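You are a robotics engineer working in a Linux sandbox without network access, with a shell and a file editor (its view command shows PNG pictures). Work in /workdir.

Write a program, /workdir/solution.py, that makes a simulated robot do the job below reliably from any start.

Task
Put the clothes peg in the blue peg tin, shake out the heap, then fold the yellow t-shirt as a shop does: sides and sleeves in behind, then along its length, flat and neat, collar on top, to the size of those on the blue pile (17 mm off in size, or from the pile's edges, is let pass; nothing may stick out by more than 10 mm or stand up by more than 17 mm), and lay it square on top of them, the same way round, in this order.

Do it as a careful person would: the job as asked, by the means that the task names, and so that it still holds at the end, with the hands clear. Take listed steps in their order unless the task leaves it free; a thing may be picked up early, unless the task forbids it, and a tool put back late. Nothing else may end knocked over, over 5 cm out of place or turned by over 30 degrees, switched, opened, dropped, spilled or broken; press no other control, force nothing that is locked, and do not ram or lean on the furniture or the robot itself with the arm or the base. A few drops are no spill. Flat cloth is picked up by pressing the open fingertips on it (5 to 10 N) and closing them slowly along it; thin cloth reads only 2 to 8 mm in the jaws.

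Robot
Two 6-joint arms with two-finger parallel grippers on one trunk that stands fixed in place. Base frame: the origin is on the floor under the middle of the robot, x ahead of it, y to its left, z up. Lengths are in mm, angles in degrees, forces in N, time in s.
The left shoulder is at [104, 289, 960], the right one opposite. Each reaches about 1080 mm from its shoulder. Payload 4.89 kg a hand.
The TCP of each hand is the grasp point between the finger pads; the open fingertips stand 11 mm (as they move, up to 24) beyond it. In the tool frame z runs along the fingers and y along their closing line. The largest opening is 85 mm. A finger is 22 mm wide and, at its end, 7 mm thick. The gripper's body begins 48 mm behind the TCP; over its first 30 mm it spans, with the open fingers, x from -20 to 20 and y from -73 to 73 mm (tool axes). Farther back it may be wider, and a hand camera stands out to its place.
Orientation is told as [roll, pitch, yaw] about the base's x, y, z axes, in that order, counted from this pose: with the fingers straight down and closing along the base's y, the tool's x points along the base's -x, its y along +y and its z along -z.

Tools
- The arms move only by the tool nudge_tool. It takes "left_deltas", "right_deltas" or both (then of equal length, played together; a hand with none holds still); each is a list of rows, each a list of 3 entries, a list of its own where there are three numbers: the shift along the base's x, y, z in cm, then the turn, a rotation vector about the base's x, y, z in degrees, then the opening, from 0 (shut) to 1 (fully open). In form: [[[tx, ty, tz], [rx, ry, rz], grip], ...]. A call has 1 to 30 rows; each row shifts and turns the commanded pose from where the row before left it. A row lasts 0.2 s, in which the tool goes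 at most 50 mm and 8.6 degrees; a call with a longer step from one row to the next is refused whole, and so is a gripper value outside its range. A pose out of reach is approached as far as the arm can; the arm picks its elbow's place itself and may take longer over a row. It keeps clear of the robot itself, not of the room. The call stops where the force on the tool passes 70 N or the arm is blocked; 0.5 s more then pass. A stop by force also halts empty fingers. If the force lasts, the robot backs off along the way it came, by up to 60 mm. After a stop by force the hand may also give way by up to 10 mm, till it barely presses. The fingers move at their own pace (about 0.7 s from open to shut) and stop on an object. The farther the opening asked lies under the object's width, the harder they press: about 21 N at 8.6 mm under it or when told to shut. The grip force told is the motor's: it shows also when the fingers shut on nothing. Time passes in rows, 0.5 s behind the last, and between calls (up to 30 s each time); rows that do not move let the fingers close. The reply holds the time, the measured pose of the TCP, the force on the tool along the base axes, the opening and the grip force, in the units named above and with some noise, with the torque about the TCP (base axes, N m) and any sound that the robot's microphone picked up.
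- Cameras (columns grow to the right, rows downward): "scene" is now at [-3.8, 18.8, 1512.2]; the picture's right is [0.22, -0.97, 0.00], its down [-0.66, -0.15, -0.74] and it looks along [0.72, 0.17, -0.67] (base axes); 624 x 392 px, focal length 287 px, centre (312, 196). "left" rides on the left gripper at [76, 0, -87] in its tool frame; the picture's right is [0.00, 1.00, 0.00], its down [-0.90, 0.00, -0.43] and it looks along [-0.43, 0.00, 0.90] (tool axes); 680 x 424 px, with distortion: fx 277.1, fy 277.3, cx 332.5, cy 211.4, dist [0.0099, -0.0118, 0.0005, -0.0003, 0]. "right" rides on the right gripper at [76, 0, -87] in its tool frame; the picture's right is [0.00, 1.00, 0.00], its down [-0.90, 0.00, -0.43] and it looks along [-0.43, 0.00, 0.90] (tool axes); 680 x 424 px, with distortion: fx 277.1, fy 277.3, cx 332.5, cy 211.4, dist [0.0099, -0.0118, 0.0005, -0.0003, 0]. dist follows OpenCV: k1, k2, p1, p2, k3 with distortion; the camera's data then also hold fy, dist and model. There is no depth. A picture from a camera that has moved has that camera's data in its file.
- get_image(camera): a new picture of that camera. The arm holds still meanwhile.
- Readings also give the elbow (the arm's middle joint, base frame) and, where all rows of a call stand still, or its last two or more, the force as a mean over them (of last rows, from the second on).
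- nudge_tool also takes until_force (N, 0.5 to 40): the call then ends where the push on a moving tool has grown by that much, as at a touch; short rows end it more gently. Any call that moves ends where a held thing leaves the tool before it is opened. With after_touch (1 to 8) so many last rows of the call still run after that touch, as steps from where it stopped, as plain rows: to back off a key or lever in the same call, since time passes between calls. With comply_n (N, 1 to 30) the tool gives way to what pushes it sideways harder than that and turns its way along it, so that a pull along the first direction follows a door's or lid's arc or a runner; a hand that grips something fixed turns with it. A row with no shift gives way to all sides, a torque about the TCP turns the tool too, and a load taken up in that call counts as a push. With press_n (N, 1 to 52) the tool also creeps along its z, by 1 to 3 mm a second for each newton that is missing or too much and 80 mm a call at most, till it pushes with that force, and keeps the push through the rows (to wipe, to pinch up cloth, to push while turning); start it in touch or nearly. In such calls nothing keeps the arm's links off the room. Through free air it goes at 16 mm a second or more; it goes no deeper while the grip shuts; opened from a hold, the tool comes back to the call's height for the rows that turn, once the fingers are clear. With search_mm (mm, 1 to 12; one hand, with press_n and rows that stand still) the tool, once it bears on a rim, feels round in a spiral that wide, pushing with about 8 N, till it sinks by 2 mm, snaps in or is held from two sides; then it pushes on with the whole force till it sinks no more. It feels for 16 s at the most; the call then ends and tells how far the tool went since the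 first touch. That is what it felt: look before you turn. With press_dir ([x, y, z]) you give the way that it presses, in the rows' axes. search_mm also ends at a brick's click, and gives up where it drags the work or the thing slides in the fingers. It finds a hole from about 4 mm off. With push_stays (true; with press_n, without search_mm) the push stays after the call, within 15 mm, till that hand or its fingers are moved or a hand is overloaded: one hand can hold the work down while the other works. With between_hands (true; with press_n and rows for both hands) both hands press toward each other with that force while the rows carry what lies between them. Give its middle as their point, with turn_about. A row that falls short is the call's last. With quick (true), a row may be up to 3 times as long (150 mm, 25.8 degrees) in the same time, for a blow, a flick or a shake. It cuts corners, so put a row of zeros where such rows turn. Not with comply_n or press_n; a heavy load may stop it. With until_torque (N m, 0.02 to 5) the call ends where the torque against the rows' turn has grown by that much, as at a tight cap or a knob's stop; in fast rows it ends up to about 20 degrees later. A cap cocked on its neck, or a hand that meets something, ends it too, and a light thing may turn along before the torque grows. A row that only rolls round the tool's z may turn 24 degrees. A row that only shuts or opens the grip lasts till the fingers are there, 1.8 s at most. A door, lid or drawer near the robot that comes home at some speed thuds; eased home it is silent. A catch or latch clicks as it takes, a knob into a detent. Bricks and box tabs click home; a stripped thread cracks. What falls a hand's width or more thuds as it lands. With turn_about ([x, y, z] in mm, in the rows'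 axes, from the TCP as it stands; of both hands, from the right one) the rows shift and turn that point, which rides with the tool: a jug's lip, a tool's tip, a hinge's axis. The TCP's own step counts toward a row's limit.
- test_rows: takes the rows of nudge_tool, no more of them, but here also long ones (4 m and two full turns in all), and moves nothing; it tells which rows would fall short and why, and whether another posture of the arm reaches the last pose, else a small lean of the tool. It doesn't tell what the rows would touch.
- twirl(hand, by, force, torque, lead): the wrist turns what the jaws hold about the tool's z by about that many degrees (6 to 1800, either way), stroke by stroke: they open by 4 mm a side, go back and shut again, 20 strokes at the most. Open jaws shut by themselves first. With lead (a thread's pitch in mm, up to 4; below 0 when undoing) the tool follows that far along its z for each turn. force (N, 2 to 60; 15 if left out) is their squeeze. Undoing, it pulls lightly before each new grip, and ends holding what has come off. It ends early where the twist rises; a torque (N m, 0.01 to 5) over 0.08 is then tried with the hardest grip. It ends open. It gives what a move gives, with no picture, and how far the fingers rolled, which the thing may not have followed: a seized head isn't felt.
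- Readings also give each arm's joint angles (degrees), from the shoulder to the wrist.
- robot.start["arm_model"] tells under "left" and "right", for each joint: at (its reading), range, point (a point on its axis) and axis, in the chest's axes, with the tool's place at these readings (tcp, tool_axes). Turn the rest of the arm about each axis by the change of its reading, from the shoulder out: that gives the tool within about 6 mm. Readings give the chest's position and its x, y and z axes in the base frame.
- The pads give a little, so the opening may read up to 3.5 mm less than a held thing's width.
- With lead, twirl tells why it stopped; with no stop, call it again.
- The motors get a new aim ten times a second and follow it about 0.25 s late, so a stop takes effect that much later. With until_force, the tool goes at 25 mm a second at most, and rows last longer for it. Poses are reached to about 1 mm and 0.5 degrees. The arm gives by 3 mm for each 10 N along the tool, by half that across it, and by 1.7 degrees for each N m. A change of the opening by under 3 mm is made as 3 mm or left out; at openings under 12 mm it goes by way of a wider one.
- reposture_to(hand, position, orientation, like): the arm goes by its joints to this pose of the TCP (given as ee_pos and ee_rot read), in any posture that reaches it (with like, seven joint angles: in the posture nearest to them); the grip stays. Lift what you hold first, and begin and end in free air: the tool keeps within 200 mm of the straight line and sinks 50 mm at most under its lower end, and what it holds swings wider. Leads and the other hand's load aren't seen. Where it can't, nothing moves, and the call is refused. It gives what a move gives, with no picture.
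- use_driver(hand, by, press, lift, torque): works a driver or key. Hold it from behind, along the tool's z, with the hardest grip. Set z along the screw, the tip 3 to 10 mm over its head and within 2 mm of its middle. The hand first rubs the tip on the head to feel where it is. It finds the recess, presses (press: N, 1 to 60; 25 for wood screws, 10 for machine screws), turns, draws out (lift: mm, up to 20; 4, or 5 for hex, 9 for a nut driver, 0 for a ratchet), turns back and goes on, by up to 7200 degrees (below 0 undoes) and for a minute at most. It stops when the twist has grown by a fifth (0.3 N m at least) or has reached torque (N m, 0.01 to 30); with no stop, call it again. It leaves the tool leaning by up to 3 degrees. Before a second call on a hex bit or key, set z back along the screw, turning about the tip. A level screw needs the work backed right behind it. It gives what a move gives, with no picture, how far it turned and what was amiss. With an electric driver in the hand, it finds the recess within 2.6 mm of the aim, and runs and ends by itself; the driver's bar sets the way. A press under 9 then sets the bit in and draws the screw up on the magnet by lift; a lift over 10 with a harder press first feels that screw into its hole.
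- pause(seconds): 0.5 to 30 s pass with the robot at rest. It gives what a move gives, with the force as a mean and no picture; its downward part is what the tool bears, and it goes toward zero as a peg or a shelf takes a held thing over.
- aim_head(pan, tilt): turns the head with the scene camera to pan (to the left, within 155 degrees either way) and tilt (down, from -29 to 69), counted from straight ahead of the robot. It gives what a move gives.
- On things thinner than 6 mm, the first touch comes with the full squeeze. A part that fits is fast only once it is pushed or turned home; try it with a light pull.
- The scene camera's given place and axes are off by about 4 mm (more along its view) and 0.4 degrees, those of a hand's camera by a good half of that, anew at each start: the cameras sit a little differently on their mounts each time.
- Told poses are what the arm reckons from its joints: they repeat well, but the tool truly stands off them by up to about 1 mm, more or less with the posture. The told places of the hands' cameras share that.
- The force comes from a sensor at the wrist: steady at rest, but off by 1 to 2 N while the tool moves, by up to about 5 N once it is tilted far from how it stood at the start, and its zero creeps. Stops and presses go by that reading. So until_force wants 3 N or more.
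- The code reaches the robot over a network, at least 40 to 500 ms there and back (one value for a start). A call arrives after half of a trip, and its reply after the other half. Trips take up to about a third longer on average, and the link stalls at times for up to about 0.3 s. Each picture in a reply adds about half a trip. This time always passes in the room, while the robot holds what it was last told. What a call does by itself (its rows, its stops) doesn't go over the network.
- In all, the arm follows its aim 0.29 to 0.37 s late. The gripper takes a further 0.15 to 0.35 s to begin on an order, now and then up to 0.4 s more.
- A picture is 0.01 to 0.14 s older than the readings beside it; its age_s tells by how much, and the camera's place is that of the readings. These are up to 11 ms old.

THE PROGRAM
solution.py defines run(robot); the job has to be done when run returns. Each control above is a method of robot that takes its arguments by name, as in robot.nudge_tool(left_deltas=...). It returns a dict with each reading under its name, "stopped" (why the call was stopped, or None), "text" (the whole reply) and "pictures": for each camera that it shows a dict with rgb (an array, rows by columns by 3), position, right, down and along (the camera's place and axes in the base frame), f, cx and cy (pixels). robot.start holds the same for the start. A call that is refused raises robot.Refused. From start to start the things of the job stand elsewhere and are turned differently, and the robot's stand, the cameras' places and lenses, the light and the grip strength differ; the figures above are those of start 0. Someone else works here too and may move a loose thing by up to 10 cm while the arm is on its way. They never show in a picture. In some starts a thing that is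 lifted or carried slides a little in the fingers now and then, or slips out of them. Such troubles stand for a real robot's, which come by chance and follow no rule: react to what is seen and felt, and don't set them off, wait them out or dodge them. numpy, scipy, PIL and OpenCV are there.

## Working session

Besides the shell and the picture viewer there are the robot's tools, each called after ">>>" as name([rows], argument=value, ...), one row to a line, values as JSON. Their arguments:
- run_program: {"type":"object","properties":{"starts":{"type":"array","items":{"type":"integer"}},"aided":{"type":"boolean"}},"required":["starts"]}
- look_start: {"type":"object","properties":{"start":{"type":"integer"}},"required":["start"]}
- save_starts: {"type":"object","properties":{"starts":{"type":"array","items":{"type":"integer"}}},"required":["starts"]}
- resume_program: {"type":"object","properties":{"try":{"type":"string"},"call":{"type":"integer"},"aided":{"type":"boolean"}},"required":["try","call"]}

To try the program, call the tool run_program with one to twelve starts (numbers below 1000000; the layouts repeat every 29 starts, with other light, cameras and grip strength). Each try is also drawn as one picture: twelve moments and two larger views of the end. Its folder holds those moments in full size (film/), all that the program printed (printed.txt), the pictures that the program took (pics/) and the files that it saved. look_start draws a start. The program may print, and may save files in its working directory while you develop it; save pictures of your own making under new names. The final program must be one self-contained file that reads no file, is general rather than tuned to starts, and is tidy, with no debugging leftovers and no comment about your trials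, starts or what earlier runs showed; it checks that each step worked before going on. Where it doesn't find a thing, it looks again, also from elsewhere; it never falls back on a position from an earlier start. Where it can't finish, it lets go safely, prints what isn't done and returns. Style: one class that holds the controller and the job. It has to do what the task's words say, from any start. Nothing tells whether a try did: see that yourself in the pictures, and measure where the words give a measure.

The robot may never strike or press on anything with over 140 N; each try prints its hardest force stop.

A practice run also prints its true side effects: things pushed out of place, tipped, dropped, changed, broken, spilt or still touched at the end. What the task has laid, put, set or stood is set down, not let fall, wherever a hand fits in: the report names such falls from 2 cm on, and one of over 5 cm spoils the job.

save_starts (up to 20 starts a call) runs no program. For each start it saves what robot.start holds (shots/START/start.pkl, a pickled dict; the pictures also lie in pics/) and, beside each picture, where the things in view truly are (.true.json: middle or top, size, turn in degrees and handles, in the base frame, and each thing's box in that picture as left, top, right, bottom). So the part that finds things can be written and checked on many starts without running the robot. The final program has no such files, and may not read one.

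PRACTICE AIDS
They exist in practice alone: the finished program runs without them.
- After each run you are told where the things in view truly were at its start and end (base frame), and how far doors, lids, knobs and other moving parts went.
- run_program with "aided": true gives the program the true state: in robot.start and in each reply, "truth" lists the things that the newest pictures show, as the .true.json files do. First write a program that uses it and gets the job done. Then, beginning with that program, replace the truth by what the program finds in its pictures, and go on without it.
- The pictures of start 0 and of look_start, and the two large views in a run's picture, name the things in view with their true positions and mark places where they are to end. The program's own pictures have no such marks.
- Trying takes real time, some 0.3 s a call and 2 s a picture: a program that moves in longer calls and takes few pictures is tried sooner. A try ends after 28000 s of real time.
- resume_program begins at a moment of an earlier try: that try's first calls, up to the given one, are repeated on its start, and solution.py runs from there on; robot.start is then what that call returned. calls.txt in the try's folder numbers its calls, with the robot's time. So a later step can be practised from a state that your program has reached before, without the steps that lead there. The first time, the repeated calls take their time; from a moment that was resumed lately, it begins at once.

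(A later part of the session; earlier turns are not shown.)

```bash
cd /workdir && sed -n 1,520p dev/src.py
```

```text
"""Put the peg in its tin, shake out the t-shirt, fold it as a shop does and lay it on the pile.

Lengths are in mm and angles in degrees. A hand's pose is six numbers: the place of its shut
fingertips, its yaw, and the horizontal vector by which it leans from the vertical. A place on the
shirt is (u, v): u sideways from its middle, v down from the corners of its neck.
"""
import cv2
import numpy as np
from scipy import ndimage
from scipy.spatial.transform import Rotation

HANDS = ('left', 'right')
SIDE = {'left': 1, 'right': -1}
OTHER = {'left': 'right', 'right': 'left'}
DOWN = np.diag([-1., 1., -1.])
UP = np.array([0., 0., 1.])
TIP = 24.                 # shut fingertips beyond the TCP
SPAN = 85.                # largest opening
REACH_MARGIN = 20.
ARM_GAP = 14.
NEAR_EDGE = 606.          # least x at which a pinch has the table under it
LEAN_STEPS = np.array([(0, 0, 0, 0, x, y) for x in (0, -1, 1) for y in (0, -1, 1)], float)

# The map of the table top that the pictures are laid on.
CELL = 2.
ORIGIN = np.array([500., -640.])
GRID = np.stack(np.meshgrid(ORIGIN[0] + CELL * np.arange(340), ORIGIN[1] + CELL * np.arange(670), indexing='ij'), -1)

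# Half the outline of the spread shirt, from the middle of the neck round to the hem.
NECK, SHOULDER, CUFF_TOP, CUFF_LOW, ARMPIT, HEM = np.array(
    [(52, 0), (137, 42), (251, 113), (196, 197), (157, 182), (154, 422)], float)
HALF_OUTLINE = np.array([(0, 15), (28, 11), NECK, (62, 9), SHOULDER, CUFF_TOP, CUFF_LOW, ARMPIT, HEM])
OUTLINE = np.vstack([HALF_OUTLINE, HALF_OUTLINE[:0:-1] * (-1, 1)])
WIDTH, LENGTH = 189., 229.      # of a folded shirt


def unit(vector):
    vector = np.asarray(vector, float)
    return vector / max(np.linalg.norm(vector), 1e-9)


def heading(angle):
    return np.array([np.cos(np.radians(angle)), np.sin(np.radians(angle))])


def angle_of(vector):
    return float(np.degrees(np.arctan2(vector[1], vector[0])))


def wrap(angle):
    return (angle + 180) % 360 - 180


def tool_axes(poses):
    """The tool's axes, as columns, for each pose."""
    poses = np.atleast_2d(poses)
    zero = np.zeros(len(poses))
    lean = Rotation.from_rotvec(np.c_[-poses[:, 5], poses[:, 4], zero], degrees=True)
    return (lean * Rotation.from_rotvec(np.c_[zero, zero, poses[:, 3]], degrees=True)).as_matrix() @ DOWN


def to_table(frame, uv):
    """Shirt places on the table; a frame is the neck's place and the way that the collar points."""
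    return frame[:2] + np.asarray(uv, float) @ np.array([heading(frame[2] + 90), -heading(frame[2])])


def to_shirt(frame, xy):
    return (np.asarray(xy, float) - frame[:2]) @ np.array([heading(frame[2] + 90), -heading(frame[2])]).T


def sample(image, xy):
    """A map's values at places on the table."""
    index = (np.asarray(xy, float) - ORIGIN) / CELL
    values = ndimage.map_coordinates(image.astype(np.float32), index.reshape(-1, 2).T, order=1, mode='nearest')
    return values.reshape(index.shape[:-1])


def project(picture, points):
    """Pixel columns and rows of points in the base frame."""
    rays = np.asarray(points, float) - picture['position']
    depth = np.maximum(rays @ picture['along'], 1e-3)
    x, y = rays @ picture['right'] / depth, rays @ picture['down'] / depth
    if 'dist' in picture:
        k1, k2, p1, p2, k3 = picture['dist']
        r2 = np.minimum(x * x + y * y, 2.5)
        scale = 1 + r2 * (k1 + r2 * (k2 + r2 * k3))
        x, y = (x * scale + 2 * p1 * x * y + p2 * (r2 + 2 * x * x),
                y * scale + p1 * (r2 + 2 * y * y) + 2 * p2 * x * y)
    return picture['cx'] + picture['f'] * x, picture['cy'] + picture.get('fy', picture['f']) * y


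def lay_on_map(picture, image, height):
    """An image of this picture laid on the map at a height, and where the open fingers leave it free."""
    column, row = project(picture, np.dstack([GRID, np.full(GRID.shape[:2], height)]))
    seen = (column > 1) & (column < image.shape[1] - 2) & (row > 1) & (row < image.shape[0] - 2)
    x, y = np.abs(column - picture['cx']) / picture['f'], (row - picture['cy']) / picture['f']
    seen &= ~((y > 0.12) & (x > 0.30) & (x < 0.56 + 1.45 * np.maximum(y - 0.2, 0)) | (y > 0.56))
    return cv2.remap(image.astype(np.float32), column.astype(np.float32), row.astype(np.float32), cv2.INTER_LINEAR), seen


def shirt_masks(picture):
    """The pixels of the shirt, and those of the green print on its front."""
    red, green, blue = np.moveaxis(cv2.GaussianBlur(picture['rgb'], (0, 0), 0.7).astype(np.float32) + 1, -1, 0)
    yellow = (blue < 0.5 * red) & (green > 0.58 * red) & (green < 0.97 * red) & (red > 25) & (blue < 0.6 * green)
    leafy = (green > 0.97 * red) & (blue < 0.68 * green) & (green > 18)
    mask = cv2.morphologyEx((yellow | leafy & (green > 1.2 * red)).astype(np.uint8), cv2.MORPH_OPEN, np.ones((2, 2), np.uint8))
    mask = cv2.morphologyEx(mask, cv2.MORPH_CLOSE, np.ones((3, 3), np.uint8))
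    count, labels = cv2.connectedComponents(mask)
    area = np.bincount(labels[yellow], minlength=count)
    area[0] = 0
    mask = np.isin(labels, np.flatnonzero(area > max(40, 0.15 * area.max())))
    holes, count = ndimage.label(ndimage.binary_fill_holes(mask) & ~mask)
    for hole in range(1, count + 1):
        inside = holes == hole
        if inside.sum() < 30 or np.median(green[inside] / red[inside]) > 1.3 or leafy[inside].mean() > 0.5:
            mask |= inside
    return mask, mask & (green > 1.1 * red)


def largest(mask):
    labels, count = ndimage.label(mask)
    return labels == 1 + np.argmax(np.bincount(labels.ravel())[1:]) if count else mask


def signed_distance(mask):
    """Distance from a map's edge, below zero inside."""
    mask = mask.astype(np.uint8)
    outside = cv2.distanceTransform(1 - mask, cv2.DIST_L2, cv2.DIST_MASK_PRECISE)
    inside = cv2.distanceTransform(mask, cv2.DIST_L2, cv2.DIST_MASK_PRECISE)
    return CELL * (outside - inside + mask - 0.5)


def rim(polygon, step=6.):
    """Points along a polygon, with their outward normals."""
    points, normals = [], []
    for start, end in zip(polygon, np.roll(polygon, -1, 0)):
        count = max(1, round(np.linalg.norm(end - start) / step))
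        along = unit(end - start)
        points.append(start + (np.arange(count)[:, None] + 0.5) / count * (end - start))
        normals.append(np.tile([along[1], -along[0]], (count, 1)))
    return np.concatenate(points), np.concatenate(normals)


RIM, RIM_NORMALS = rim(OUTLINE)
COLLAR_WEIGHTS = (RIM[:, 1] < 100) * np.select([np.abs(RIM[:, 0]) < 75, np.abs(RIM[:, 0]) < 150], [2.5, 1.], 0.5)


def refine_frame(distance, frame, weights):
    """Move the outline onto the map's edge; gives the frame and the share of the outline that fits."""
    points, normals, weights = RIM[weights > 0], RIM_NORMALS[weights > 0], weights[weights > 0]
    for scale in (14, 10, 8, 6, 4, 4, 3):
        places = to_table(frame, points)
        outward = to_table(frame, normals) - frame[:2]
        miss = sample(distance, places)
        arm = places - places.mean(0)
        slopes = np.c_[outward, arm[:, 0] * outward[:, 1] - arm[:, 1] * outward[:, 0]]
        trust = weights / (1 + (miss / scale) ** 2) ** 2
        step = np.linalg.solve(slopes.T @ (trust[:, None] * slopes) + np.diag([.3, .3, 3e3]), -slopes.T @ (trust * miss))
        lever = frame[:2] - places.mean(0)
        frame = frame + [step[0] - step[2] * lever[1], step[1] + step[2] * lever[0], np.degrees(step[2])]
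    miss = sample(distance, to_table(frame, points))
    return frame, float(weights @ np.exp(-(miss / 4.5) ** 2) / weights.sum())


def find_frame(mask, weights):
    """Search the whole map for the weighted part of the outline; gives the best frame and its score."""
    points, normals, share = RIM[weights > 0], RIM_NORMALS[weights > 0], weights[weights > 0] / weights.sum()
    chest = np.array([(u, v) for u in range(-120, 121, 20) for v in (55, 75)], float)
    probes = np.concatenate([points - 6 * normals, points + 6 * normals, points + 14 * normals, chest])
    votes = np.concatenate([share, -share / 2, -share / 2, np.full(len(chest), 0.5 / len(chest))])
    coarse = cv2.resize(mask.astype(np.float32), None, fx=0.5, fy=0.5, interpolation=cv2.INTER_AREA)
    cells = np.argwhere(coarse > 0)
    low, high = cells.min(0), cells.max(0) + 1
    coarse = np.pad(coarse[low[0]:high[0], low[1]:high[1]], 15)
    middle, guesses = points.mean(0), []
    for angle in range(-180, 180, 4):
        turned = np.array([0., 0., angle])
        offsets = np.round(to_table(turned, probes - middle) / (2 * CELL)).astype(int)
        radius = np.abs(offsets).max()
        kernel = np.zeros((2 * radius + 1, 2 * radius + 1), np.float32)
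        np.add.at(kernel, tuple((offsets + radius).T), votes)
        response = cv2.filter2D(coarse, -1, kernel, borderType=cv2.BORDER_CONSTANT)
        best = np.unravel_index(response.argmax(), response.shape)
        place = ORIGIN + CELL / 2 + 2 * CELL * (low - 15 + best) - to_table(turned, middle)
        guesses.append((response[best], np.array([*place, angle])))
    distance, found = signed_distance(mask), []
    for _, guess in sorted(guesses, key=lambda entry: -entry[0])[:8]:
        frame, score = refine_frame(distance, guess, weights)
        found.append((frame, score * float(sample(mask, to_table(frame, chest)).mean())))
    return max(found, key=lambda entry: entry[1])


def find_hem(mask):
    """The corners of the edge that looks most like the hem, anticlockwise round the cloth, and its misfit."""
    smooth = cv2.resize(cv2.GaussianBlur(mask.astype(np.float32), (0, 0), 0.8), None, fx=2, fy=2) > 0.5
    border = max(cv2.findContours(smooth.astype(np.uint8), cv2.RETR_EXTERNAL, cv2.CHAIN_APPROX_NONE)[0], key=len)
    border = ndimage.gaussian_filter1d(ORIGIN + CELL / 2 * (border[:, 0, ::-1] - 0.5), 2, axis=0, mode='wrap')
    run = np.cumsum(np.linalg.norm(border - np.roll(border, 1, 0), axis=1))
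    border = np.c_[tuple(np.interp(np.arange(0, run[-1], 2.), run, column) for column in border.T)]
    before, after = border - np.roll(border, 12, 0), np.roll(border, -12, 0) - border
    bend = wrap(np.degrees(np.arctan2(after[:, 1], after[:, 0]) - np.arctan2(before[:, 1], before[:, 0])))
    corners = np.flatnonzero((bend > 40) & (bend == ndimage.maximum_filter1d(bend, 15, mode='wrap')))
    best = None, np.inf
    for first in corners:
        ahead = np.roll(border, -first, 0)
        for count in (corners - first) % len(border):
            chord = np.linalg.norm(ahead[count] - ahead[0])
            if not 200 < chord < 335 or 2 * count > 1.3 * chord or len(border) < count + 100:
                continue
            local = to_shirt(np.array([*ahead[0], angle_of(ahead[count] - ahead[0]) - 90]), ahead)
            skews = np.abs(local[-40:, 0]).mean(), np.abs(local[count:count + 40, 0] - chord).mean()
            misfit = local[:count, 1].std() + min(skews) / 4 + max(skews) / 16 + abs(chord - 2 * HEM[0]) / 22
            if misfit < best[1]:
                best = ahead[[0, count]], float(misfit)
    return best


def edge_along(mask, start, way, reach):
    """How far from a place on the cloth its edge lies in a direction."""
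    steps = np.arange(0., reach, 0.5)
    outside = sample(mask, start + steps[:, None] * way) < 0.5
    return float(steps[np.argmax(outside)]) if outside.any() else float(reach)


def within_corner(mask, corner):
    """The place for a pinch in a corner of the cloth."""
    return corner + 27 * unit(GRID[mask & (np.linalg.norm(GRID - corner, axis=-1) < 45)].mean(0) - corner)


def box_of(mask):
    """Middle, width, length and direction of the length of the least rectangle round a map."""
    middle, size, angle = cv2.minAreaRect(GRID[mask].astype(np.float32))
    if size[0] > size[1]:
        return np.array(middle), size[1] + CELL / 2, size[0] + CELL / 2, angle
    return np.array(middle), size[0] + CELL / 2, size[1] + CELL / 2, angle + 90


class ShirtFolder:
    """The controller of both arms and the job that they do."""

    HANG = np.array([780., 80., 1390.])      # where one hand holds up the shirt
    PINCH_GRIP = 0.4
    style = 0
    finish = 0

    def __init__(self, robot):
        self.robot = robot
        self.reading = robot.start
        chest = np.array(robot.start['chest position'], float)
        self.base = {hand: chest + robot.start['arm_model'][hand]['point'][0] for hand in HANDS}
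        self.pose = {hand: self.measured(hand, 0.) for hand in HANDS}
        self.grip = {hand: min(1., round(self.opening(hand) / SPAN, 1)) for hand in HANDS}
        self.holding = set()
        self.table = 740.
        self.pile = None

    # ------------------------------------------------------------------ the arms

    def opening(self, hand):
        return self.reading[hand + '_opening']

    def force(self, hand):
        return np.array(self.reading[hand + '_wrist_force'], float)

    def measured(self, hand, near_yaw):
        """The hand's pose as the newest reading tells it."""
        axes = Rotation.from_euler('xyz', self.reading[hand + '_ee_rot'], degrees=True).as_matrix() @ DOWN
        lean = -unit(axes[:2, 2]) * np.degrees(np.arccos(np.clip(-axes[2, 2], -1, 1)))
        upright = Rotation.from_rotvec([lean[1], -lean[0], 0], degrees=True).as_matrix() @ axes
        yaw = near_yaw + wrap(angle_of(upright[:2, 1]) - 90 - near_yaw)
        return np.array([*(self.reading[hand + '_ee_pos'] + TIP * axes[:, 2]), yaw, *lean])

    def balls(self, hand, poses, grip):
        """Centres and radii of balls that cover fingers (the first four), hand, wrist and forearm, and the spare reach."""
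        poses = np.atleast_2d(poses)
        axes = tool_axes(poses)
        outer = poses[:, :3] - (TIP + 242) * axes[:, :, 2] - self.base[hand]
        radius = np.maximum(np.hypot(outer[:, 0], outer[:, 1]), 135)
        swivel = np.arctan2(outer[:, 1], outer[:, 0]) + SIDE[hand] * np.arcsin(134 / radius)
        across = np.c_[-np.sin(swivel), np.cos(swivel), 0 * swivel]
        link = np.cross(axes[:, :, 2], across)
        inner = outer - 100 * link / np.linalg.norm(link, axis=1, keepdims=True)
        end = inner + SIDE[hand] * 134 * across
        length = np.linalg.norm(end, axis=1, keepdims=True)
        bend = np.arccos(np.clip((392 ** 2 + length ** 2 - 425 ** 2) / (2 * 392 * length), -1, 1))
        forearm = (np.cross(end, across) * np.sin(bend) - end * np.cos(bend)) / length
        arm = np.stack([(outer + inner) / 2, inner, (inner + end) / 2] + [end + back * forearm for back in (0, 80, 160, 240)], 1)
        half = grip * SPAN / 2
        fingers = [(0, side * (half + out), -back, 13) for out, back in ((2, 12), (12, 45)) for side in (1, -1)]
        knuckles = [(0, side * (28 + 0.55 * half), -87, 22) for side in (1, -1)]
        housing = [(76, 0, -111, 28), (0, 0, -120, 42), (0, 0, -165, 42), (0, 0, -215, 46), (0, 0, -266, 46), (0, 0, -295, 46)]
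        tool = np.array(fingers + knuckles + housing, float)
        centres = np.concatenate([poses[:, None, :3] + np.einsum('mij,nj->mni', axes, tool[:, :3]), arm + self.base[hand]], 1)
        return centres, np.append(tool[:, 3], np.full(arm.shape[1], 48.)), 817 - length[:, 0]

    def clearance(self, poses, grips):
        """The gap between the arms for pairs of poses."""
        (left, left_radii, _), (right, right_radii, _) = (self.balls(hand, poses[hand], grips[hand]) for hand in HANDS)
        gaps = np.linalg.norm(left[:, :, None] - right[:, None], axis=-1) - left_radii[:, None] - right_radii
        return gaps.min((1, 2))

    def homeward(self, hand, place):
        return unit(self.base[hand][:2] - place[:2])

    def eased(self, wishes, bends, grips):
        """Poses near the wished ones, leaned until they are in reach, off the table and apart; None if there are none."""
        poses = {hand: np.append(wishes[hand][:4], wishes[hand][4:] + bends[hand]) for hand in wishes}
        for size in (8., 2.):
            for _ in range(20):
                trials, costs, faults, balls = {}, {}, {}, {}
                for hand in HANDS:
                    trials[hand] = poses[hand] + size * LEAN_STEPS if hand in poses else self.pose[hand][None]
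                    balls[hand], radii, spare = self.balls(hand, trials[hand], grips[hand])
                    lowest = (balls[hand][:, 4:, 2] - radii[4:]).min(1) - self.table
                    faults[hand] = (hand in poses) * (np.maximum(REACH_MARGIN - spare, 0) + np.maximum(14 - lowest, 0))
                    costs[hand] = ((trials[hand] - wishes.get(hand, trials[hand]))[:, 4:] ** 2).sum(1) / 150
                gaps = np.linalg.norm(balls['left'][:, None, :, None] - balls['right'][None, :, None], axis=-1) - radii - radii[:, None]
                fault = faults['left'][:, None] + faults['right'] + np.maximum(ARM_GAP - gaps.min((2, 3)), 0)
                best = np.unravel_index(np.argmin(costs['left'][:, None] + costs['right'] + 5 * fault), fault.shape)
                poses = {hand: trials[hand][index] for hand, index in zip(HANDS, best) if hand in poses}
                if not any(best):
                    break
        return poses if fault[best] < 6 else None

    def plan(self, ways, step):
        """Poses and grips, row by row, through waypoints that give any of at, by, yaw, lean and grip.

        A lean is a vector, or a number of degrees toward the arm's base.
        """
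        wishes = {hand: self.pose[hand] for hand in ways}
        poses = {hand: [self.pose[hand]] for hand in ways}
        grips = {hand: [self.grip[hand]] for hand in ways}
        for stage in zip(*ways.values()):
            goals, count, grip = {}, 1, dict(self.grip)
            for hand, way in zip(ways, stage):
                goal = goals[hand] = wishes[hand].copy()
                goal[:3] = np.add(way.get('at', goal[:3]), way.get('by', 0.))
                goal[3] = way.get('yaw', goal[3])
                lean = way.get('lean', goal[4:])
                goal[4:] = lean * self.homeward(hand, goal) if np.isscalar(lean) else lean
                grip[hand] = way.get('grip', grips[hand][-1])
                change = goal - wishes[hand]
                count = max(count, int(np.ceil(max(np.linalg.norm(change[:3]) / step, np.linalg.norm(change[3:]) / 7.6))))
            starts = wishes
            for share in np.linspace(0, 1, count + 1)[1:]:
                bends = {hand: (poses[hand][-1] - wishes[hand])[4:] for hand in ways}
                wishes = {hand: starts[hand] + share * (goals[hand] - starts[hand]) for hand in ways}
                row = wishes
                if any(self.balls(hand, row[hand], 0.)[2] < REACH_MARGIN for hand in ways) or self.clearance({**self.pose, **row}, grip) < ARM_GAP:
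                    row = self.eased(wishes, bends, grip)
                if row is None:
                    raise RuntimeError('a place is out of reach')
                parts = max(int(max(np.linalg.norm(shift) / 49.5, np.linalg.norm(turn) / 8.4)) + 1
                            for shift, turn in (self.steps([poses[hand][-1], row[hand]]) for hand in ways))
                for hand in ways:
                    poses[hand] += list(np.linspace(poses[hand][-1], row[hand], parts + 1)[1:])
                    grips[hand] += [grip[hand]] * parts
        return {hand: np.array(poses[hand]) for hand in ways}, grips

    @staticmethod
    def steps(poses):
        """The shifts of the TCP and the turns between successive poses."""
        poses = np.array(poses)
        axes = tool_axes(poses)
        turns = Rotation.from_matrix(axes[1:] @ axes[:-1].transpose(0, 2, 1)).as_rotvec(degrees=True)
        return np.diff(poses[:, :3] - TIP * axes[:, :, 2], axis=0), turns

    def send(self, poses, grips, **options):
        """Play planned rows. Gives False where a touch that was asked for ended them."""
        total = len(next(iter(poses.values()))) - 1
        for first in range(0, total, 30):
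            last = min(first + 30, total)
            rows = {}
            for hand in poses:
                shifts, turns = self.steps(poses[hand][first:last + 1])
                rows[hand + '_deltas'] = [[(shift / 10).tolist(), turn.tolist(), float(grip)]
                                          for shift, turn, grip in zip(shifts, turns, grips[hand][first + 1:])]
            self.reading = self.robot.nudge_tool(**rows, **options)
            cut = bool(self.reading['stopped']) or 'out of reach' in self.reading['text']
            for hand in poses:
                self.pose[hand] = poses[hand][last].copy()
                found = self.measured(hand, self.pose[hand][3])
                if cut or np.linalg.norm(found[:3] - self.pose[hand][:3]) > 12:
                    self.pose[hand] = found
                elif 'press_n' in options:
                    self.pose[hand][:3] = found[:3] - 0.3 * options['press_n'] * UP
                if not cut:
                    self.grip[hand] = grips[hand][last]
                if self.grip[hand] > 0:
                    self.holding.discard(hand)
            if any(self.opening(hand) < 0.8 for hand in self.holding):
                raise RuntimeError('something slipped out of the fingers')
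            if cut and ('until_force' in options or 'quick' in options):
                return False
            if cut:
                raise RuntimeError('a move was cut short: %s' % (self.reading['stopped'] or 'out of reach'))
        return True

    def move(self, ways, step=48., **options):
        return self.send(*self.plan(ways, step), **options)

    def flick(self, hands, shifts):
        """Quick rows of shifts: across the line between the hands, outward along it, and up."""
        path = np.cumsum([(0, 0, 0)] + shifts, 0)
        angle = self.held_line()[1]
        poses = {hand: self.pose[hand] + np.c_[path[:, :2] @ [heading(angle - 90), SIDE[hand] * heading(angle)], path[:, 2], 0 * path]
                 for hand in hands}
        self.send(poses, {hand: [self.grip[hand]] * len(path) for hand in hands}, quick=True)

    def travel(self, goals, before=(), after=()):
        """Take empty hands to their goals, one after the other where they would meet on the way."""
        options = [{hand: [goal] for hand, goal in goals.items()}]
        if len(goals) == 2:
            options += [{first: [goals[first], {}], OTHER[first]: [{}, goals[OTHER[first]]]} for first in HANDS]
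        for option in options:
            try:
                rows = self.plan({hand: [*before, *ways, *after] for hand, ways in option.items()}, 48.)
            except RuntimeError:
                continue
            return self.send(*rows)
        raise RuntimeError('the hands find no way to their places')

    # ------------------------------------------------------------------ looking

    def picture(self, camera):
        return self.robot.get_image(camera=camera)['pictures'][camera]

    def pictures_from(self, places):
        """Raise the hands, open, over places (x, y, height above the table) and take their pictures."""
        goals = {hand: dict(at=(x, y, self.table + height), yaw=0., lean=(-6., 0.), grip=1.)
                 for hand, (x, y, height) in places.items()}
        low = min(self.pose[hand][2] for hand in places) < self.table + 90
        self.travel(goals, before=[dict(by=25 * UP), dict(by=48 * UP)] if low else [])
        return [self.picture(hand) for hand in places]

    def look(self, left=(695, 310, 370), right=(660, 30, 370), height=4.):
        """Maps of the shirt and of its print, from both hands' cameras."""
        cloth, motif, views = 0., 0., 0
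        for picture in self.pictures_from({hand: place for hand, place in zip(HANDS, (left, right)) if place}):
            maps, seen = lay_on_map(picture, np.dstack(shirt_masks(picture)), self.table + height)
            cloth, motif, views = cloth + seen * maps[..., 0], motif + seen * maps[..., 1], views + seen
        cloth = largest(cloth > 0.55 * np.maximum(views, 1))
        if cloth.sum() * CELL ** 2 < 8000:
            raise RuntimeError('the shirt is not in view')
        return cloth, cloth & (motif > 0.5 * views)

    def tints(self, picture, height):
        """Maps of what is much bluer than the table, and of what is browner."""
        colours, seen = lay_on_map(picture, cv2.GaussianBlur(picture['rgb'], (0, 0), 0.6), height)
        on_table = seen & (np.abs(GRID[..., 1]) < 600) & (GRID[..., 0] > 620)
        red, green, blue = np.moveaxis((colours + 2) / (np.median(colours[on_table], 0) + 2), -1, 0)
        return seen & (blue > 1.45 * red), seen & (red > 1.17 * green) & (red > 1.3 * blue)

    @staticmethod
    def boxes(mask, widths, lengths):
        """The parts of a map whose rectangles have a width and a length in these ranges."""
        labels, _ = ndimage.label(mask)
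        parts = (labels == label for label in np.flatnonzero(np.bincount(labels.ravel()) > 60) if label)
        found = ((part, box_of(part)) for part in parts)
        return [(part, box) for part, box in found if widths[0] < box[1] < widths[1] and lengths[0] < box[2] < lengths[1]]

    # ------------------------------------------------------------------ the peg

    def see_peg_and_tin(self, picture):
        """The rectangles of the peg and of the tin, each None where the picture does not show it."""
        tins = self.boxes(self.tints(picture, self.table + 26)[0], (75, 120), (105, 150))
        tin = max(tins, key=lambda entry: entry[0].sum())[1] if tins else None
        brown = ndimage.binary_closing(self.tints(picture, self.table + 8)[1] & (GRID[..., 1] < 640), iterations=2)
        pegs = [box for _, box in self.boxes(brown, (9, 30), (56, 90))]
        peg = min(pegs, key=lambda box: abs(box[1] - 17) + abs(box[2] - 73)) if pegs else None
        return peg, tin

    def find_peg_and_tin(self):
        for place in ((860, 470, 260), (800, 400, 370), (700, 480, 300), (800, 250, 300)):
            peg, tin = self.see_peg_and_tin(self.pictures_from({'left': place})[0])
            if peg is not None and tin is not None:
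                return peg, tin
        raise RuntimeError('the peg or its tin is not in view')

    def stow_peg(self):
        """Set the peg down in the tin, until a look shows it there."""
        for _ in range(6):
            peg, tin = self.find_peg_and_tin()
            offset = np.abs(to_shirt(np.array([*tin[0], tin[3]]), peg[0]))
            if offset[0] < tin[1] / 2 - 8 and offset[1] < tin[2] / 2 - 8:
                return
            try:
                if self.take_peg(peg):
                    self.set_peg_down(tin)
            except RuntimeError:
                self.let_go()
        raise RuntimeError('the peg did not get into the tin')

    def take_peg(self, peg):
        for _ in range(3):
            yaw = wrap(2 * peg[3]) / 2
            self.move({'left': [dict(at=(*peg[0], self.table + 70), yaw=yaw, lean=0, grip=1.)]})
            before, peg = peg, self.see_peg_and_tin(self.picture('left'))[0]
            if peg is None:
                return False
            if np.linalg.norm(peg[0] - before[0]) < 12:
                break
        yaw += wrap(2 * (peg[3] - yaw)) / 2
        self.move({'left': [dict(at=(*peg[0], self.table + 45), yaw=yaw, grip=0.5), dict(by=-28 * UP)]})
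        if self.move({'left': [dict(by=-30 * UP)]}, step=4., until_force=4.) or self.pose['left'][2] > self.table + 5:
            return False
        self.move({'left': [dict(by=4.5 * UP), dict(grip=0.)]})
        if not 8 < self.opening('left') < 24:
            self.move({'left': [dict(grip=0.5)]})
            return False
        self.holding.add('left')
        return True

    def set_peg_down(self, tin):
        yaw = self.pose['left'][3]
        self.move({'left': [dict(by=70 * UP), dict(at=(*tin[0], self.table + 110), yaw=yaw + wrap(2 * (tin[3] - yaw)) / 2)]})
        self.move({'left': [dict(at=(*tin[0], self.table + 45))]})
        self.move({'left': [dict(by=-48 * UP)]}, step=4., until_force=4.)
        self.move({'left': [dict(by=2 * UP), dict(grip=0.38)]})
```

```bash
cd /workdir && sed -n 520,900p dev/src.py; cat dev/tail.py dev/variant.py dev/build.py
```

```text
    # ------------------------------------------------------------------ the pile

    def find_pile(self):
        """The frame of the pile's top shirt, at its middle, with its width and length."""
        for place in ((790, -290, 330), (700, -200, 370), (700, -420, 370)):
            blue = self.tints(self.pictures_from({'right': place})[0], self.table + 36)[0]
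            found = self.boxes(ndimage.binary_opening(blue, iterations=2), (160, 230), (200, 280))
            if found:
                part, (middle, width, length, angle) = found[0]
                ends = [edge_along(part, middle, side * heading(angle), 160) for side in (1, -1)]
                self.pile = np.array([*middle, wrap(angle + 180 * (ends[1] < ends[0]))]), width, length
                return
        raise RuntimeError('the blue pile is not in view')

    # ------------------------------------------------------------------ pinching and carrying cloth

    def pinch_poses(self, hand, place, across, spin, strictness, lean):
        """Poses that put both fingertips on a place, with their costs; they should close along `across`."""
        swivel, tilt = (grid.ravel() for grid in np.meshgrid(np.arange(-180., 180., 15.), np.arange(-48., 49., 4.)))
        azimuth = angle_of(-self.homeward(hand, place))
        yaw = azimuth + wrap(across - 90 + swivel - azimuth)
        ahead = heading(yaw).T
        edge = -9 * np.clip(tilt / 6, -1, 1)
        poses = np.c_[place[:2] + (edge * np.cos(np.radians(tilt)))[:, None] * ahead,
                      place[2] + 9 * np.abs(np.sin(np.radians(tilt))), yaw, tilt[:, None] * ahead]
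        centres, radii, spare = self.balls(hand, poses, self.PINCH_GRIP)
        good = ((centres[:, 4:, 2] - radii[4:]).min(1) > place[2] + 18) & (spare > REACH_MARGIN + 3)
        good &= (np.abs(yaw - azimuth) < 150) & (np.abs(yaw + spin - azimuth) < 135)
        costs = (strictness * np.abs(wrap(2 * swivel)) / 2 + 0.6 * np.linalg.norm(poses[:, 4:] - lean, axis=1)
                 + 0.04 * np.abs(yaw - self.pose[hand][3]) + 0.04 * np.abs(yaw + spin - azimuth))
        order = [index for index in np.argsort(costs) if good[index]][:45]
        return poses[order], costs[order]

    def choose_pinch(self, places, across, spin=0., strictness=1., grip=PINCH_GRIP, lean=(0., 0.)):
        """The best poses for one hand or both at these places, or None."""
        found = {hand: self.pinch_poses(hand, np.asarray(places[hand], float), across, spin, strictness, lean) for hand in places}
        if any(len(found[hand][1]) == 0 or places[hand][0] < NEAR_EDGE for hand in places):
            return None
        if len(found) == 1:
            return {hand: poses[0] for hand, (poses, _) in found.items()}
        left, right = (index.ravel() for index in np.indices([len(found[hand][1]) for hand in HANDS]))
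        pairs = {'left': found['left'][0][left], 'right': found['right'][0][right]}
        gaps = self.clearance(pairs, dict.fromkeys(HANDS, grip))
        costs = found['left'][1][left] + found['right'][1][right] + np.maximum(30 - gaps, 0) + 1e4 * (gaps < 16)
        best = np.argmin(costs)
        return {hand: pairs[hand][best] for hand in HANDS} if costs[best] < 1e4 else None

    def pinch(self, poses, grip=PINCH_GRIP):
        """Press the open fingertips on the cloth and close them along it."""
        if poses is None:
            raise RuntimeError('the cloth is out of reach')
        self.travel({hand: dict(at=pose[:3] + 55 * UP, yaw=pose[3], lean=pose[4:], grip=grip) for hand, pose in poses.items()},
                    after=[dict(by=-40 * UP), dict(by=-10 * UP), dict(by=-4 * UP)])
        self.move({hand: [{}, {}, dict(grip=0.)] for hand in poses}, press_n=7., press_dir=[0., 0., -1.])
        if any(self.opening(hand) < 0.8 for hand in poses):
            raise RuntimeError('a pinch caught no cloth')
        self.holding |= set(poses)

    def held_line(self):
        """The middle between the hands, the direction from the right to the left one and their distance."""
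        left, right = (self.pose[hand][:3] for hand in HANDS)
        return (left + right) / 2, 90 + wrap(angle_of(left - right) - 90), float(np.linalg.norm(left - right))

    def carry(self, stations, lean=10., step=48., release=None):
        """Take what both hands hold through stations of middle, direction and distance, turning the hands along."""
        middle, start, distance = self.held_line()
        state = np.array([*middle, start, distance])
        ways = {hand: [] for hand in HANDS}
        for middle, angle, distance in stations:
            goal = np.array([*middle, angle, distance])
            for state in np.linspace(state, goal, 2 + int(abs(goal[3] - state[3]) / 16.1))[1:]:
                for hand in HANDS:
                    place = state[:3] + np.append(SIDE[hand] * state[4] / 2 * heading(state[3]), 0)
                    ways[hand].append(dict(at=place, yaw=self.pose[hand][3] + state[3] - start, lean=lean))
        for hand in HANDS if release else ():
            ways[hand].append(dict(grip=release))
        self.move(ways, step)

    def lay_down(self, end, way, angle, distance, length, drag, height=20.):
        """Lay the hanging cloth on the table, drawing it along `way` until the hands are at `end`."""
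        run = length + drag
        profile = ((run, length + 25), (run, length + 5), (run - 35, length - 20), (0.45 * run, 0.5 * length), (25, height + 22), (0, height))
        stations = [((*(end - back * heading(way)), self.table + up), angle, distance) for back, up in profile]
        self.carry(stations, step=36., release=0.45)

    def lay_out(self, places, across, end, way, angle, length, drag, strictness=0.3, height=20.):
        """Lift the shirt by two places until it hangs, shake it, and lay it down with the hands in a line at `angle`."""
        start = 90 + wrap(angle_of(places['left'] - places['right']) - 90)
        self.pinch(self.choose_pinch({hand: (*places[hand], self.table + 1) for hand in HANDS}, across, angle - start, strictness))
        middle, start, distance = self.held_line()
        self.carry([(middle + 60 * UP, start, distance - 10), ((790, 140, self.table + length + 45), (start + angle) / 2, distance - 22)], lean=42.)
        distance = self.pull_taut(4) - 6
        self.flick(HANDS, [(0, -3, 0), (0, -30, 90), (0, 0, 0), (0, 30, -120), (0, 0, 30), (0, 0, 0), (0, 0, 0)])
        self.picture('scene')
        self.lay_down(np.array(end), way, angle, distance, length, drag, height)

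    def pull_taut(self, steps):
        """Part the hands until the cloth between them pulls; gives their distance."""
        way = np.append(heading(self.held_line()[1]), 0)
        slack = (self.force('right') - self.force('left')) @ way / 2
        for _ in range(steps):
            self.move({hand: [dict(by=6 * SIDE[hand] * way)] for hand in HANDS})
            if (self.force('right') - self.force('left')) @ way / 2 - slack > 1.2:
                break
        return self.held_line()[2]

    def let_go(self):
        """Lower whatever the hands still hold onto the table, and open them."""
        self.holding.clear()
        holders = [hand for hand in HANDS if self.grip[hand] == 0 and self.opening(hand) >= 0.8 and self.pose[hand][2] > self.table + 60]
        if len(holders) == 2:
            self.lay_down(np.array([660., 160.]), 180., 90., min(self.held_line()[2], 440.) - 10, 320., 0.)
        elif holders:
            hand = holders[0]
            self.move({OTHER[hand]: [dict(grip=0.5)]})
            self.pictures_from({OTHER[hand]: (620, 130 + 330 * SIDE[OTHER[hand]], 330)})
            self.move({hand: [dict(at=(900, 130, max(self.pose[hand][2], self.table + 400)), yaw=0., lean=40),
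                              dict(at=(680, 130, self.table + 30), lean=15)]})
        self.move({hand: [dict(grip=max(self.grip[hand], 0.5))] for hand in HANDS})

    # ------------------------------------------------------------------ shaking out

    def loose_end(self, cloth):
        """The place on the end that sticks out farthest from the heap, and the way that it points."""
        depth = -signed_distance(cloth)
        core = depth > min(45., 0.7 * depth.max())
        beyond = signed_distance(core) * cloth * (GRID[..., 0] > NEAR_EDGE + 12)
        end = GRID[np.unravel_index(np.argmax(beyond), beyond.shape)]
        place = within_corner(cloth, end)
        return place, angle_of(end - place)

    def sideways(self, hand, lean=80.):
        """The hand pointing ahead and inward, nearly level, with its fingers side by side."""
        yaw = -45. * SIDE[hand]
        return dict(yaw=yaw, lean=-lean * heading(yaw))

    def waiting(self, hand):
        return dict(at=self.HANG + (-203, 213 * SIDE[hand], -414), grip=1., **self.sideways(hand))

    def lowest_point(self, hand):
        """The lowest end of the hanging shirt, from its outlines in the head's and this hand's pictures."""
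        ranges = [np.arange(low, high, 6.) for low, high in zip(self.HANG[:2] - 150, self.HANG[:2] + (190, 150))]
        voxels = np.stack(np.meshgrid(*ranges, np.arange(self.table + 60, self.HANG[2] - 120, 6.)), -1).reshape(-1, 3)
        for picture in (self.picture('scene'), self.picture(hand)):
            mask = shirt_masks(picture)[0]
            column, row = (np.round(index).astype(int) for index in project(picture, voxels))
            inside = (column >= 0) & (column < mask.shape[1]) & (row >= 0) & (row < mask.shape[0])
            voxels = voxels[inside][mask[row[inside], column[inside]]]
        if len(voxels) < 30:
            raise RuntimeError('the shirt does not hang from the hand')
        bottom = np.sort(voxels[:, 2])[2]
        low = voxels[voxels[:, 2] < bottom + 8]
        seed = low[np.argmin(np.linalg.norm(low - np.median(low, 0), axis=1))]
        near = voxels[(voxels[:, 2] < bottom + 26) & (np.linalg.norm(voxels[:, :2] - seed[:2], axis=1) < 35)]
        return np.array([*near[:, :2].mean(0), max(bottom, self.table + 160)])

    def bite_lowest(self, hand):
        """Take the lowest end of the shirt that the other hand holds up; tells whether it is held."""
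        ahead = tool_axes(self.pose[hand])[0, :, 2]
        self.move({hand: [dict(at=self.lowest_point(hand) + 10 * UP - 86 * ahead)]})
        bite = self.lowest_point(hand) + 18 * UP + 27 * ahead
        self.move({hand: [dict(at=bite - 70 * ahead), dict(at=bite), dict(grip=0.)]}, step=35.)
        if self.opening(hand) < 0.8:
            self.move({hand: [dict(by=-90 * ahead, grip=1.), self.waiting(hand)]})
            return False
        self.holding.add(hand)
        return True

    def shake_out(self, cloth):
        """Lift the heap by an end, take the end that hangs lowest, shake the shirt between them and lay it down."""
        place, across = self.loose_end(cloth)
        holder = 'left' if place[1] > 60 else 'right'
        self.move({OTHER[holder]: [self.waiting(OTHER[holder])]})
        self.pinch(self.choose_pinch({holder: (*place, self.table + 2)}, across, strictness=0.2))
        self.move({holder: [dict(by=130 * UP), dict(at=self.HANG, **self.sideways(holder))]})
        for turn in range(5):
            taker = OTHER[holder]
            self.flick([holder], [(0, 0, 90), (0, 0, -90)] * 2 + [(0, 0, 0)] * 3)
            if not self.bite_lowest(taker):
                continue
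            if self.held_line()[2] > 385 - 15 * turn:
                break
            self.move({holder: [dict(grip=1.)]})
            rest = self.waiting(holder)
            self.move({holder: [dict(at=(*rest['at'][:2], self.HANG[2])), rest], taker: [dict(by=150 * UP), dict(at=self.HANG)]})
            holder = taker
        else:
            raise RuntimeError('no two far ends of the shirt were caught')
        middle, _, distance = self.held_line()
        centre_y = max(115., self.pile[0][1] + 395)
        ways = {hand: [] for hand in HANDS}
        for share in (1 / 3, 2 / 3, 1.):
            centre = middle + share * ((850, centre_y, self.table + 345) - middle)
            arm = distance / 2 * np.array([0, *heading(90 * (1 - share) * SIDE[holder])])
            for hand in HANDS:
                ways[hand].append(dict(at=centre + SIDE[hand] * arm, **self.sideways(hand, 80 - 35 * share)))
        self.move(ways)
        distance = self.pull_taut(6) - 20
        self.flick(HANDS, [(0, -10, 0)] + [(70, 0, 0), (-70, 0, 0), (-70, 0, 0), (70, 0, 0)] * 2 + [(0, 0, 0)] * 3
                   + [(0, -50, 100), (0, 0, 0), (0, 50, -140), (0, -50, 140), (0, 0, 0), (0, 50, -140), (0, 0, 40), (0, 0, 0)])
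        self.lay_down(np.array([650., centre_y]), 180., 90., distance, 300., 10.)

    def lay_by_shoulders(self, cloth, frame):
        """Lay the shirt out along the table's edge from a hold at its shoulders, which frees the hem."""
        places = {}
        for side in (1, -1):
            inside = to_table(frame, (side * 125, 72))
            places[side] = inside + (max(edge_along(cloth, inside, heading(frame[2]), 50), 20) - 25) * heading(frame[2])
        left = 1 if (places[1] - places[-1]) @ (0.3, 1) > 0 else -1
        self.lay_out({'left': places[left], 'right': places[-left]}, frame[2], (825., 355.), 88., -2., 360., 25.)

    def lay_by_hem(self, cloth, corners, face_up):
        """Lay the shirt out from a hold at its hem; face up, if the hands can take the corners that way round."""
        along = unit(corners[1] - corners[0])
        places = [within_corner(cloth, corner) for corner in corners]
        left = int(along[1] > 0) if abs(along[1]) > 0.45 else int(face_up)
        self.lay_out({'left': places[left], 'right': places[1 - left]}, angle_of(along) + 90, (800., -15.), -90., 0., 390., 20., 0.15)

    def spread(self):
        """Get the shirt to lie flat and face up with its collar to the left; gives its frame and its hem's corners."""
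        self.robot.aim_head(pan=5, tilt=28)
        tried = []
        for attempt in range(20):
            try:
                cloth, motif = self.look() if attempt else self.look(left=(830, 250, 300), right=(790, -130, 300))
                face_up = motif.sum() * CELL ** 2 > 900
                corners, misfit = find_hem(cloth)
                frame, score = find_frame(cloth, COLLAR_WEIGHTS)
                if misfit < 6.5 and face_up and score > 0.6 and abs(wrap(frame[2] - 90)) < 25:
                    if (np.abs(to_shirt(frame, corners.mean(0)) - (0, HEM[1])) < (70, 20)).all():
                        return frame, corners
                choices = ['hem'] * (misfit < 6.5) + ['shoulders'] * (score > 0.595) + ['hem'] * (misfit < 13)
                step = next((step for step in choices if attempt and tried[-3:].count(step) < 3), 'ends')
                tried.append(step)
                if step == 'hem':
                    self.lay_by_hem(cloth, corners, face_up)
                elif step == 'shoulders':
                    self.lay_by_shoulders(cloth, frame)
                else:
                    self.shake_out(cloth)
            except RuntimeError:
                self.let_go()
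        raise RuntimeError('the shirt did not come to lie flat')

    # ------------------------------------------------------------------ folding

    def fold_first_side(self, frame, corners):
        """Pinch up the near fold line and turn the shirt over by it, so that this side falls onto the back."""
        along = unit(corners[1] - corners[0])
        places = {'left': to_table(frame, (WIDTH / 2, 47)),
                  'right': corners[0] + (HEM[0] - WIDTH / 2 + 5) * along + 19 * heading(frame[2])}
        self.lay_out(places, angle_of(along), (935., 165.), 0., 90., 330., 10., strictness=1., height=12.)

    def turn_over(self, places, goals, flaps, outward, across, grip=PINCH_GRIP, thickness=1., landing=12., drag_height=15.,
                  leans=(0., 0.), short=20.):
        """Pinch an edge at two places, draw it to the goals, and turn it over; flaps are their distances from the fold."""
        spin = wrap(angle_of(goals['left'] - goals['right']) - angle_of(places['left'] - places['right']))
        self.pinch(self.choose_pinch({hand: (*places[hand], self.table + thickness) for hand in HANDS},
                                     across, spin, grip=grip, lean=leans[0] * heading(outward)), grip)
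        way = heading(outward + spin)
        ways = {}
        for hand in HANDS:
            radius = flaps[hand] - 12
            fold = goals[hand] - (12 + np.sqrt(max(radius ** 2 - drag_height ** 2, 0))) * way
            ways[hand] = [dict(by=10 * UP), dict(at=(*goals[hand], self.table + drag_height), yaw=self.pose[hand][3] + spin)]
            for angle in (45, 80, 110, 140, 165, 180):
                out, rise = heading(angle)
                height = max(landing, 0.7 * radius * rise + 8, drag_height * (angle < 100))
                reach = flaps[hand] - (6 if out > 0 else short)
                ways[hand].append(dict(at=(*(fold + reach * out * way), self.table + height), lean=np.interp(angle, (0, 180), leans) * way))
            ways[hand].append(dict(grip=0.35))
        self.move(ways, step=30.)

    def side_edge(self, cloth, frame, side, stations):
        """Where the cloth ends on one side of its middle line, at places along it."""
        return np.array([side * edge_along(cloth, to_table(frame, (0, v)), side * heading(frame[2] + 90), 300) for v in stations])

    def fold_second_side(self, cloth):
        """Take the near sleeve and hem corner, draw the shirt nearer, and turn that side onto the back."""
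        frame = np.array([840., GRID[cloth][:, 1].max(), 90.])
        stations = np.arange(60., 400., 15.)
        slope, offset = np.polyfit(stations, self.side_edge(cloth, frame, -1, stations), 1)
        frame = np.array([*to_table(frame, (offset + WIDTH / 2, 0)), frame[2] - np.degrees(np.arctan(slope))])
        uv = to_shirt(frame, GRID[cloth])
        tip = uv[np.argmax(uv @ (1, -0.2))]
        corner = uv[np.argmax(uv @ (1, 1) * (uv[:, 1] > 330))]
        if self.style < 2:
            held = {'left': tip + (-25, 14), 'right': corner + (-8, -23)}
            across, grip = frame[2], 0.4
        else:
            held = {'left': tip + (-25, 14), 'right': corner + (-15, -16)}
            across, grip = frame[2] + 90, 0.3
        goal = np.array([725., 385., 90.])
        self.turn_over({hand: to_table(frame, held[hand]) for hand in HANDS}, {hand: to_table(goal, held[hand]) for hand in HANDS},
                       {'left': held['left'][0] - WIDTH / 2, 'right': held['right'][0] - WIDTH / 2 + 8}, frame[2] + 90, across, grip,
                       leans=(30., -35.) if self.style == 1 else (0., 0.))

    def fold_hem(self, cloth, frame):
        """Turn the lower half over onto the upper one."""
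        hem = {side: 380 + edge_along(cloth, to_table(frame, (side * 60, 380)), -heading(frame[2]), 80) for side in (1, -1)}
        held = {'left': (-60, hem[-1] - 21), 'right': (60, hem[1] - 21)}
        goal = np.array([frame[0] + 10, 270., 90.])
        self.turn_over({hand: to_table(frame, held[hand]) for hand in HANDS}, {hand: to_table(goal, held[hand]) + (0, 35) for hand in HANDS},
                       {hand: held[hand][1] - LENGTH for hand in HANDS}, frame[2] + 180, frame[2], thickness=4., landing=22., drag_height=100.)

    def fold(self, frame, corners):
        """Fold both sides in and the hem up to the shoulders; gives the packet's map and frame."""
        self.fold_first_side(frame, corners)
        self.fold_second_side(self.look(height=6.)[0])
        cloth, _ = self.look(left=(730, 310, 330), right=(690, 30, 330), height=8.)
        self.fold_hem(cloth, self.strip_frame(cloth))
        cloth, _ = self.look(left=(730, 270, 280), right=(690, 10, 280), height=10.)
        return cloth, self.strip_frame(cloth)

    def strip_frame(self, cloth):
        """The frame of the shirt with both sides folded in: midway between them, level with its collar end."""
        middle = GRID[cloth].mean(0)
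        frame = np.array([*middle, 90.])
        extent = np.percentile(to_shirt(frame, GRID[cloth])[:, 1], [12, 88])
        stations = np.linspace(*extent, 15)
        slope, offset = np.polyfit(stations, sum(self.side_edge(cloth, frame, side, stations) for side in (1, -1)) / 2, 1)
        frame = np.array([*to_table(frame, (offset, 0)), frame[2] - np.degrees(np.arctan(slope))])
        return np.array([*to_table(frame, (0, np.percentile(to_shirt(frame, GRID[cloth])[:, 1], 0.05))), frame[2]])

    # ------------------------------------------------------------------ onto the pile

    def lay_on_pile(self, cloth, frame):
        """Pinch all layers at one end, and lay the packet over onto the pile, collar up."""
        pile = self.pile[0]
        top = self.table + 42
        length = np.percentile(to_shirt(frame, GRID[cloth])[:, 1], 99.5)
        grip = 0.55
        end_sign = 1 if self.finish == 0 else -1
        v = 42. if self.finish == 0 else length - 24
        held = {'left': np.array([-60., v]), 'right': np.array([60., v])}
        spin = wrap(pile[2] + 180 - frame[2])
        self.pinch(self.choose_pinch({hand: (*to_table(frame, held[hand]), self.table + 6) for hand in HANDS}, frame[2], spin, grip=grip), grip)
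        ahead, angle = end_sign * heading(pile[2]), pile[2] + 90
        hanging = length / 2 + abs(v - length / 2) - 15
        end = pile[:2] + (abs(v - length / 2) - 8) * ahead
        diagonal = unit(60 * heading(angle) - 80 * heading(pile[2]))
        for short in np.arange(0., 160., 5.):
            place = pile[:2] + 85 * heading(pile[2]) + short * diagonal + 60 * heading(angle)
            if self.balls('left', [*place, top + 30, 0, *(50 * self.homeward('left', place))], 0.)[2] > REACH_MARGIN:
                break
        near = end + short * diagonal
        middle, start, distance = self.held_line()
        back = -end_sign * heading(frame[2])
        self.carry([(middle + (*(10 * back), 35), start, distance), (middle + (*(0.6 * hanging * back), 0.75 * hanging), start, distance),
                    ((*(middle[:2] + hanging * back), top + hanging + 30), start, distance)], step=30.)
        self.picture('scene')
        run = hanging + 5
        profile = ((run, hanging + 30), (run, hanging + 3), (run - 30, hanging - 15), (0.45 * run, 0.56 * hanging), (15, 45), (0, 25))
        self.carry([((*(near - back * ahead), top + height), angle, distance) for back, height in profile], step=25.)
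        self.move({'left': [dict(grip=0.45), dict(by=(*(30 * diagonal), 40)), dict(by=(*(60 * diagonal), 40))]})
        if short:
            self.move({'right': [dict(by=(*(-short * diagonal), -6), lean=0)]}, step=12.)
        self.move({'right': [dict(grip=0.45)]})
        self.look(left=(700, 100, 370), right=(pile[0] + 20, pile[1], 300), height=52.)

    def run(self):
        self.stow_peg()
        self.find_pile()
        cloth, frame = self.fold(*self.spread())
        self.lay_on_pile(cloth, frame)


def run(robot):
    ShirtFolder(robot).run()


# ---------------------------------------------------------------- development only
import re, time, pickle, traceback
STARTS = __STARTS__
def say(*a):
    with open('log.txt', 'a') as f: print(*a, file=f)
def short(v):
    if isinstance(v, np.ndarray): return np.round(v, 1).tolist() if v.size < 12 else '#'
    if isinstance(v, dict): return {k: short(x) for k, x in v.items()} if 'rgb' not in v else 'pic'
    if isinstance(v, (list, tuple)): return [short(x) for x in v]
    if isinstance(v, (float, np.floating)): return round(float(v), 2)
    return v
def traced(f):
    def g(*a, **k):
        r = f(*a, **k); say('   ', f.__name__, '->', short(r)); return r
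    return g
find_frame = traced(find_frame); find_hem = traced(find_hem)
class Spy:
    def __init__(self, robot): self._r = robot; self.n = 0; self.t0 = time.time(); self.shirt = None; self.t = 0
    def __getattr__(self, k):
        f = getattr(self._r, k)
        if k in ('start', 'Refused'): return f
        def g(**kw):
            r = f(**kw); self.n += 1
            for t in r.get('truth') or []:
                if k == 'get_image' and kw['camera'] != 'scene' and t['name'] == 'yellow t-shirt' and t != self.shirt and t['top_z'] < 900:
                    self.shirt = t; say('    TRUTH', self.n, kw, {a: b for a, b in t.items() if a not in ('name', 'box', 'centre')})
            if k == 'nudge_tool':
                self.t = r['time_s']
                note = ' | '.join(l for l in r['text'].split('\n') if not re.match(r'(time_s|left_|right_|chest|head|left joints|right joints)', l))
                say(f"n={self.n} t={r['time_s']:.1f} real={time.time()-self.t0:.0f} rows={[len(v) for a, v in kw.items() if 'deltas' in a]} {[a for a in kw if 'deltas' not in a]} stop={r['stopped']}",
                    *[f"{h[0].upper()} {r[h+'_ee_pos']} F{r[h+'_wrist_force']} o={r[h+'_opening']}" for h in HANDS], note[:200])
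            return r
        return g
class Dev(ShirtFolder):
    limit = 300
    def send(self, poses, grips, **k):
        if self.robot.t > self.limit: raise TimeoutError
        gap = self.clearance({**self.pose, **poses}, {h: max(grips.get(h, [self.grip[h]])) for h in HANDS}).min()
        if gap < 11: say('    GAP', round(gap))
        try: return super().send(poses, grips, **k)
        finally:
            for h in poses:
                e = np.linalg.norm(self.measured(h, 0)[:3] - poses[h][-1][:3])
                if e > 6 and not k: say('    LAG', h, round(e))
    def pictures_from(self, places):
        self.pics = super().pictures_from(places); return self.pics
    def look(self, *a, **k):
        r = super().look(*a, **k)
        ims = [lay_on_map(p, p['rgb'], self.table + k.get('height', 4.)) for p in self.pics]
        im = np.where((ims[0][1] & ((GRID[..., 1] > 170) | ~ims[-1][1]))[..., None], ims[0][0], ims[-1][0])
        np.savez_compressed(f'look_{self.robot.n:03d}.npz', cloth=r[0], motif=r[1], im=im.astype(np.uint8), stage=self.stage)
        return r
def staged(name):
    f = getattr(ShirtFolder, name)
    def g(self, *a, **k):
        self.stage = name; say('==', name, short(a), short(k))
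        try: return f(self, *a, **k)
        except RuntimeError as e:
            say('   ERROR', name, e)
            if name != 'shake_out' and ('cut short' in str(e) or 'place is out' in str(e)) and 'held thing' not in str(e): raise ValueError(str(e))
            raise
    setattr(Dev, name, g)
for n in __STAGES__: staged(n)
for n in __TRACED__: setattr(Dev, n, traced(getattr(ShirtFolder, n)))
def run(robot):
    d = Dev(Spy(robot)); d.stage = ''
    s = STARTS.get(tuple(round(x) for x in robot.start['left_ee_pos']), -1)
    __VARIANT__
    try: d.run()
    except Exception as e:
        say(traceback.format_exc()); print('FAILED', d.stage, repr(e)[:90])
    say('pile', short(d.pile))
d.style = {0:0,1:1,2:2,3:0,4:1,5:2,7:0,8:1,9:2,14:0,16:1,12:2}.get(s,0); d.finish = s % 2
say('start', s, 'style', d.style, d.finish)
import sys, pickle, glob, re
starts = {tuple(round(x) for x in pickle.load(open(f, 'rb'))['left_ee_pos']): int(f.split('/')[1]) for f in glob.glob('shots/*/start.pkl')}
src = open('dev/src.py').read(); t = open('dev/tail.py').read()
has = lambda ns: repr([n for n in ns.split() if f'def {n}(' in src])
t = t.replace('__STARTS__', repr(starts)).replace('__VARIANT__', open('dev/variant.py').read().strip().replace('\n', '\n    '))
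t = t.replace('__STAGES__', has('stow_peg take_peg set_peg_down find_pile shake_out lay_by_shoulders lay_by_hem fold_first_side fold_second_side lay_on_pile let_go pull_sleeves fold_hem adjust pat_flat'))
t = t.replace('__TRACED__', has('see_peg_and_tin choose_pinch loose_end lowest_point print_faces_head strip_frame'))
open('solution.py', 'w').write(src + t)
```

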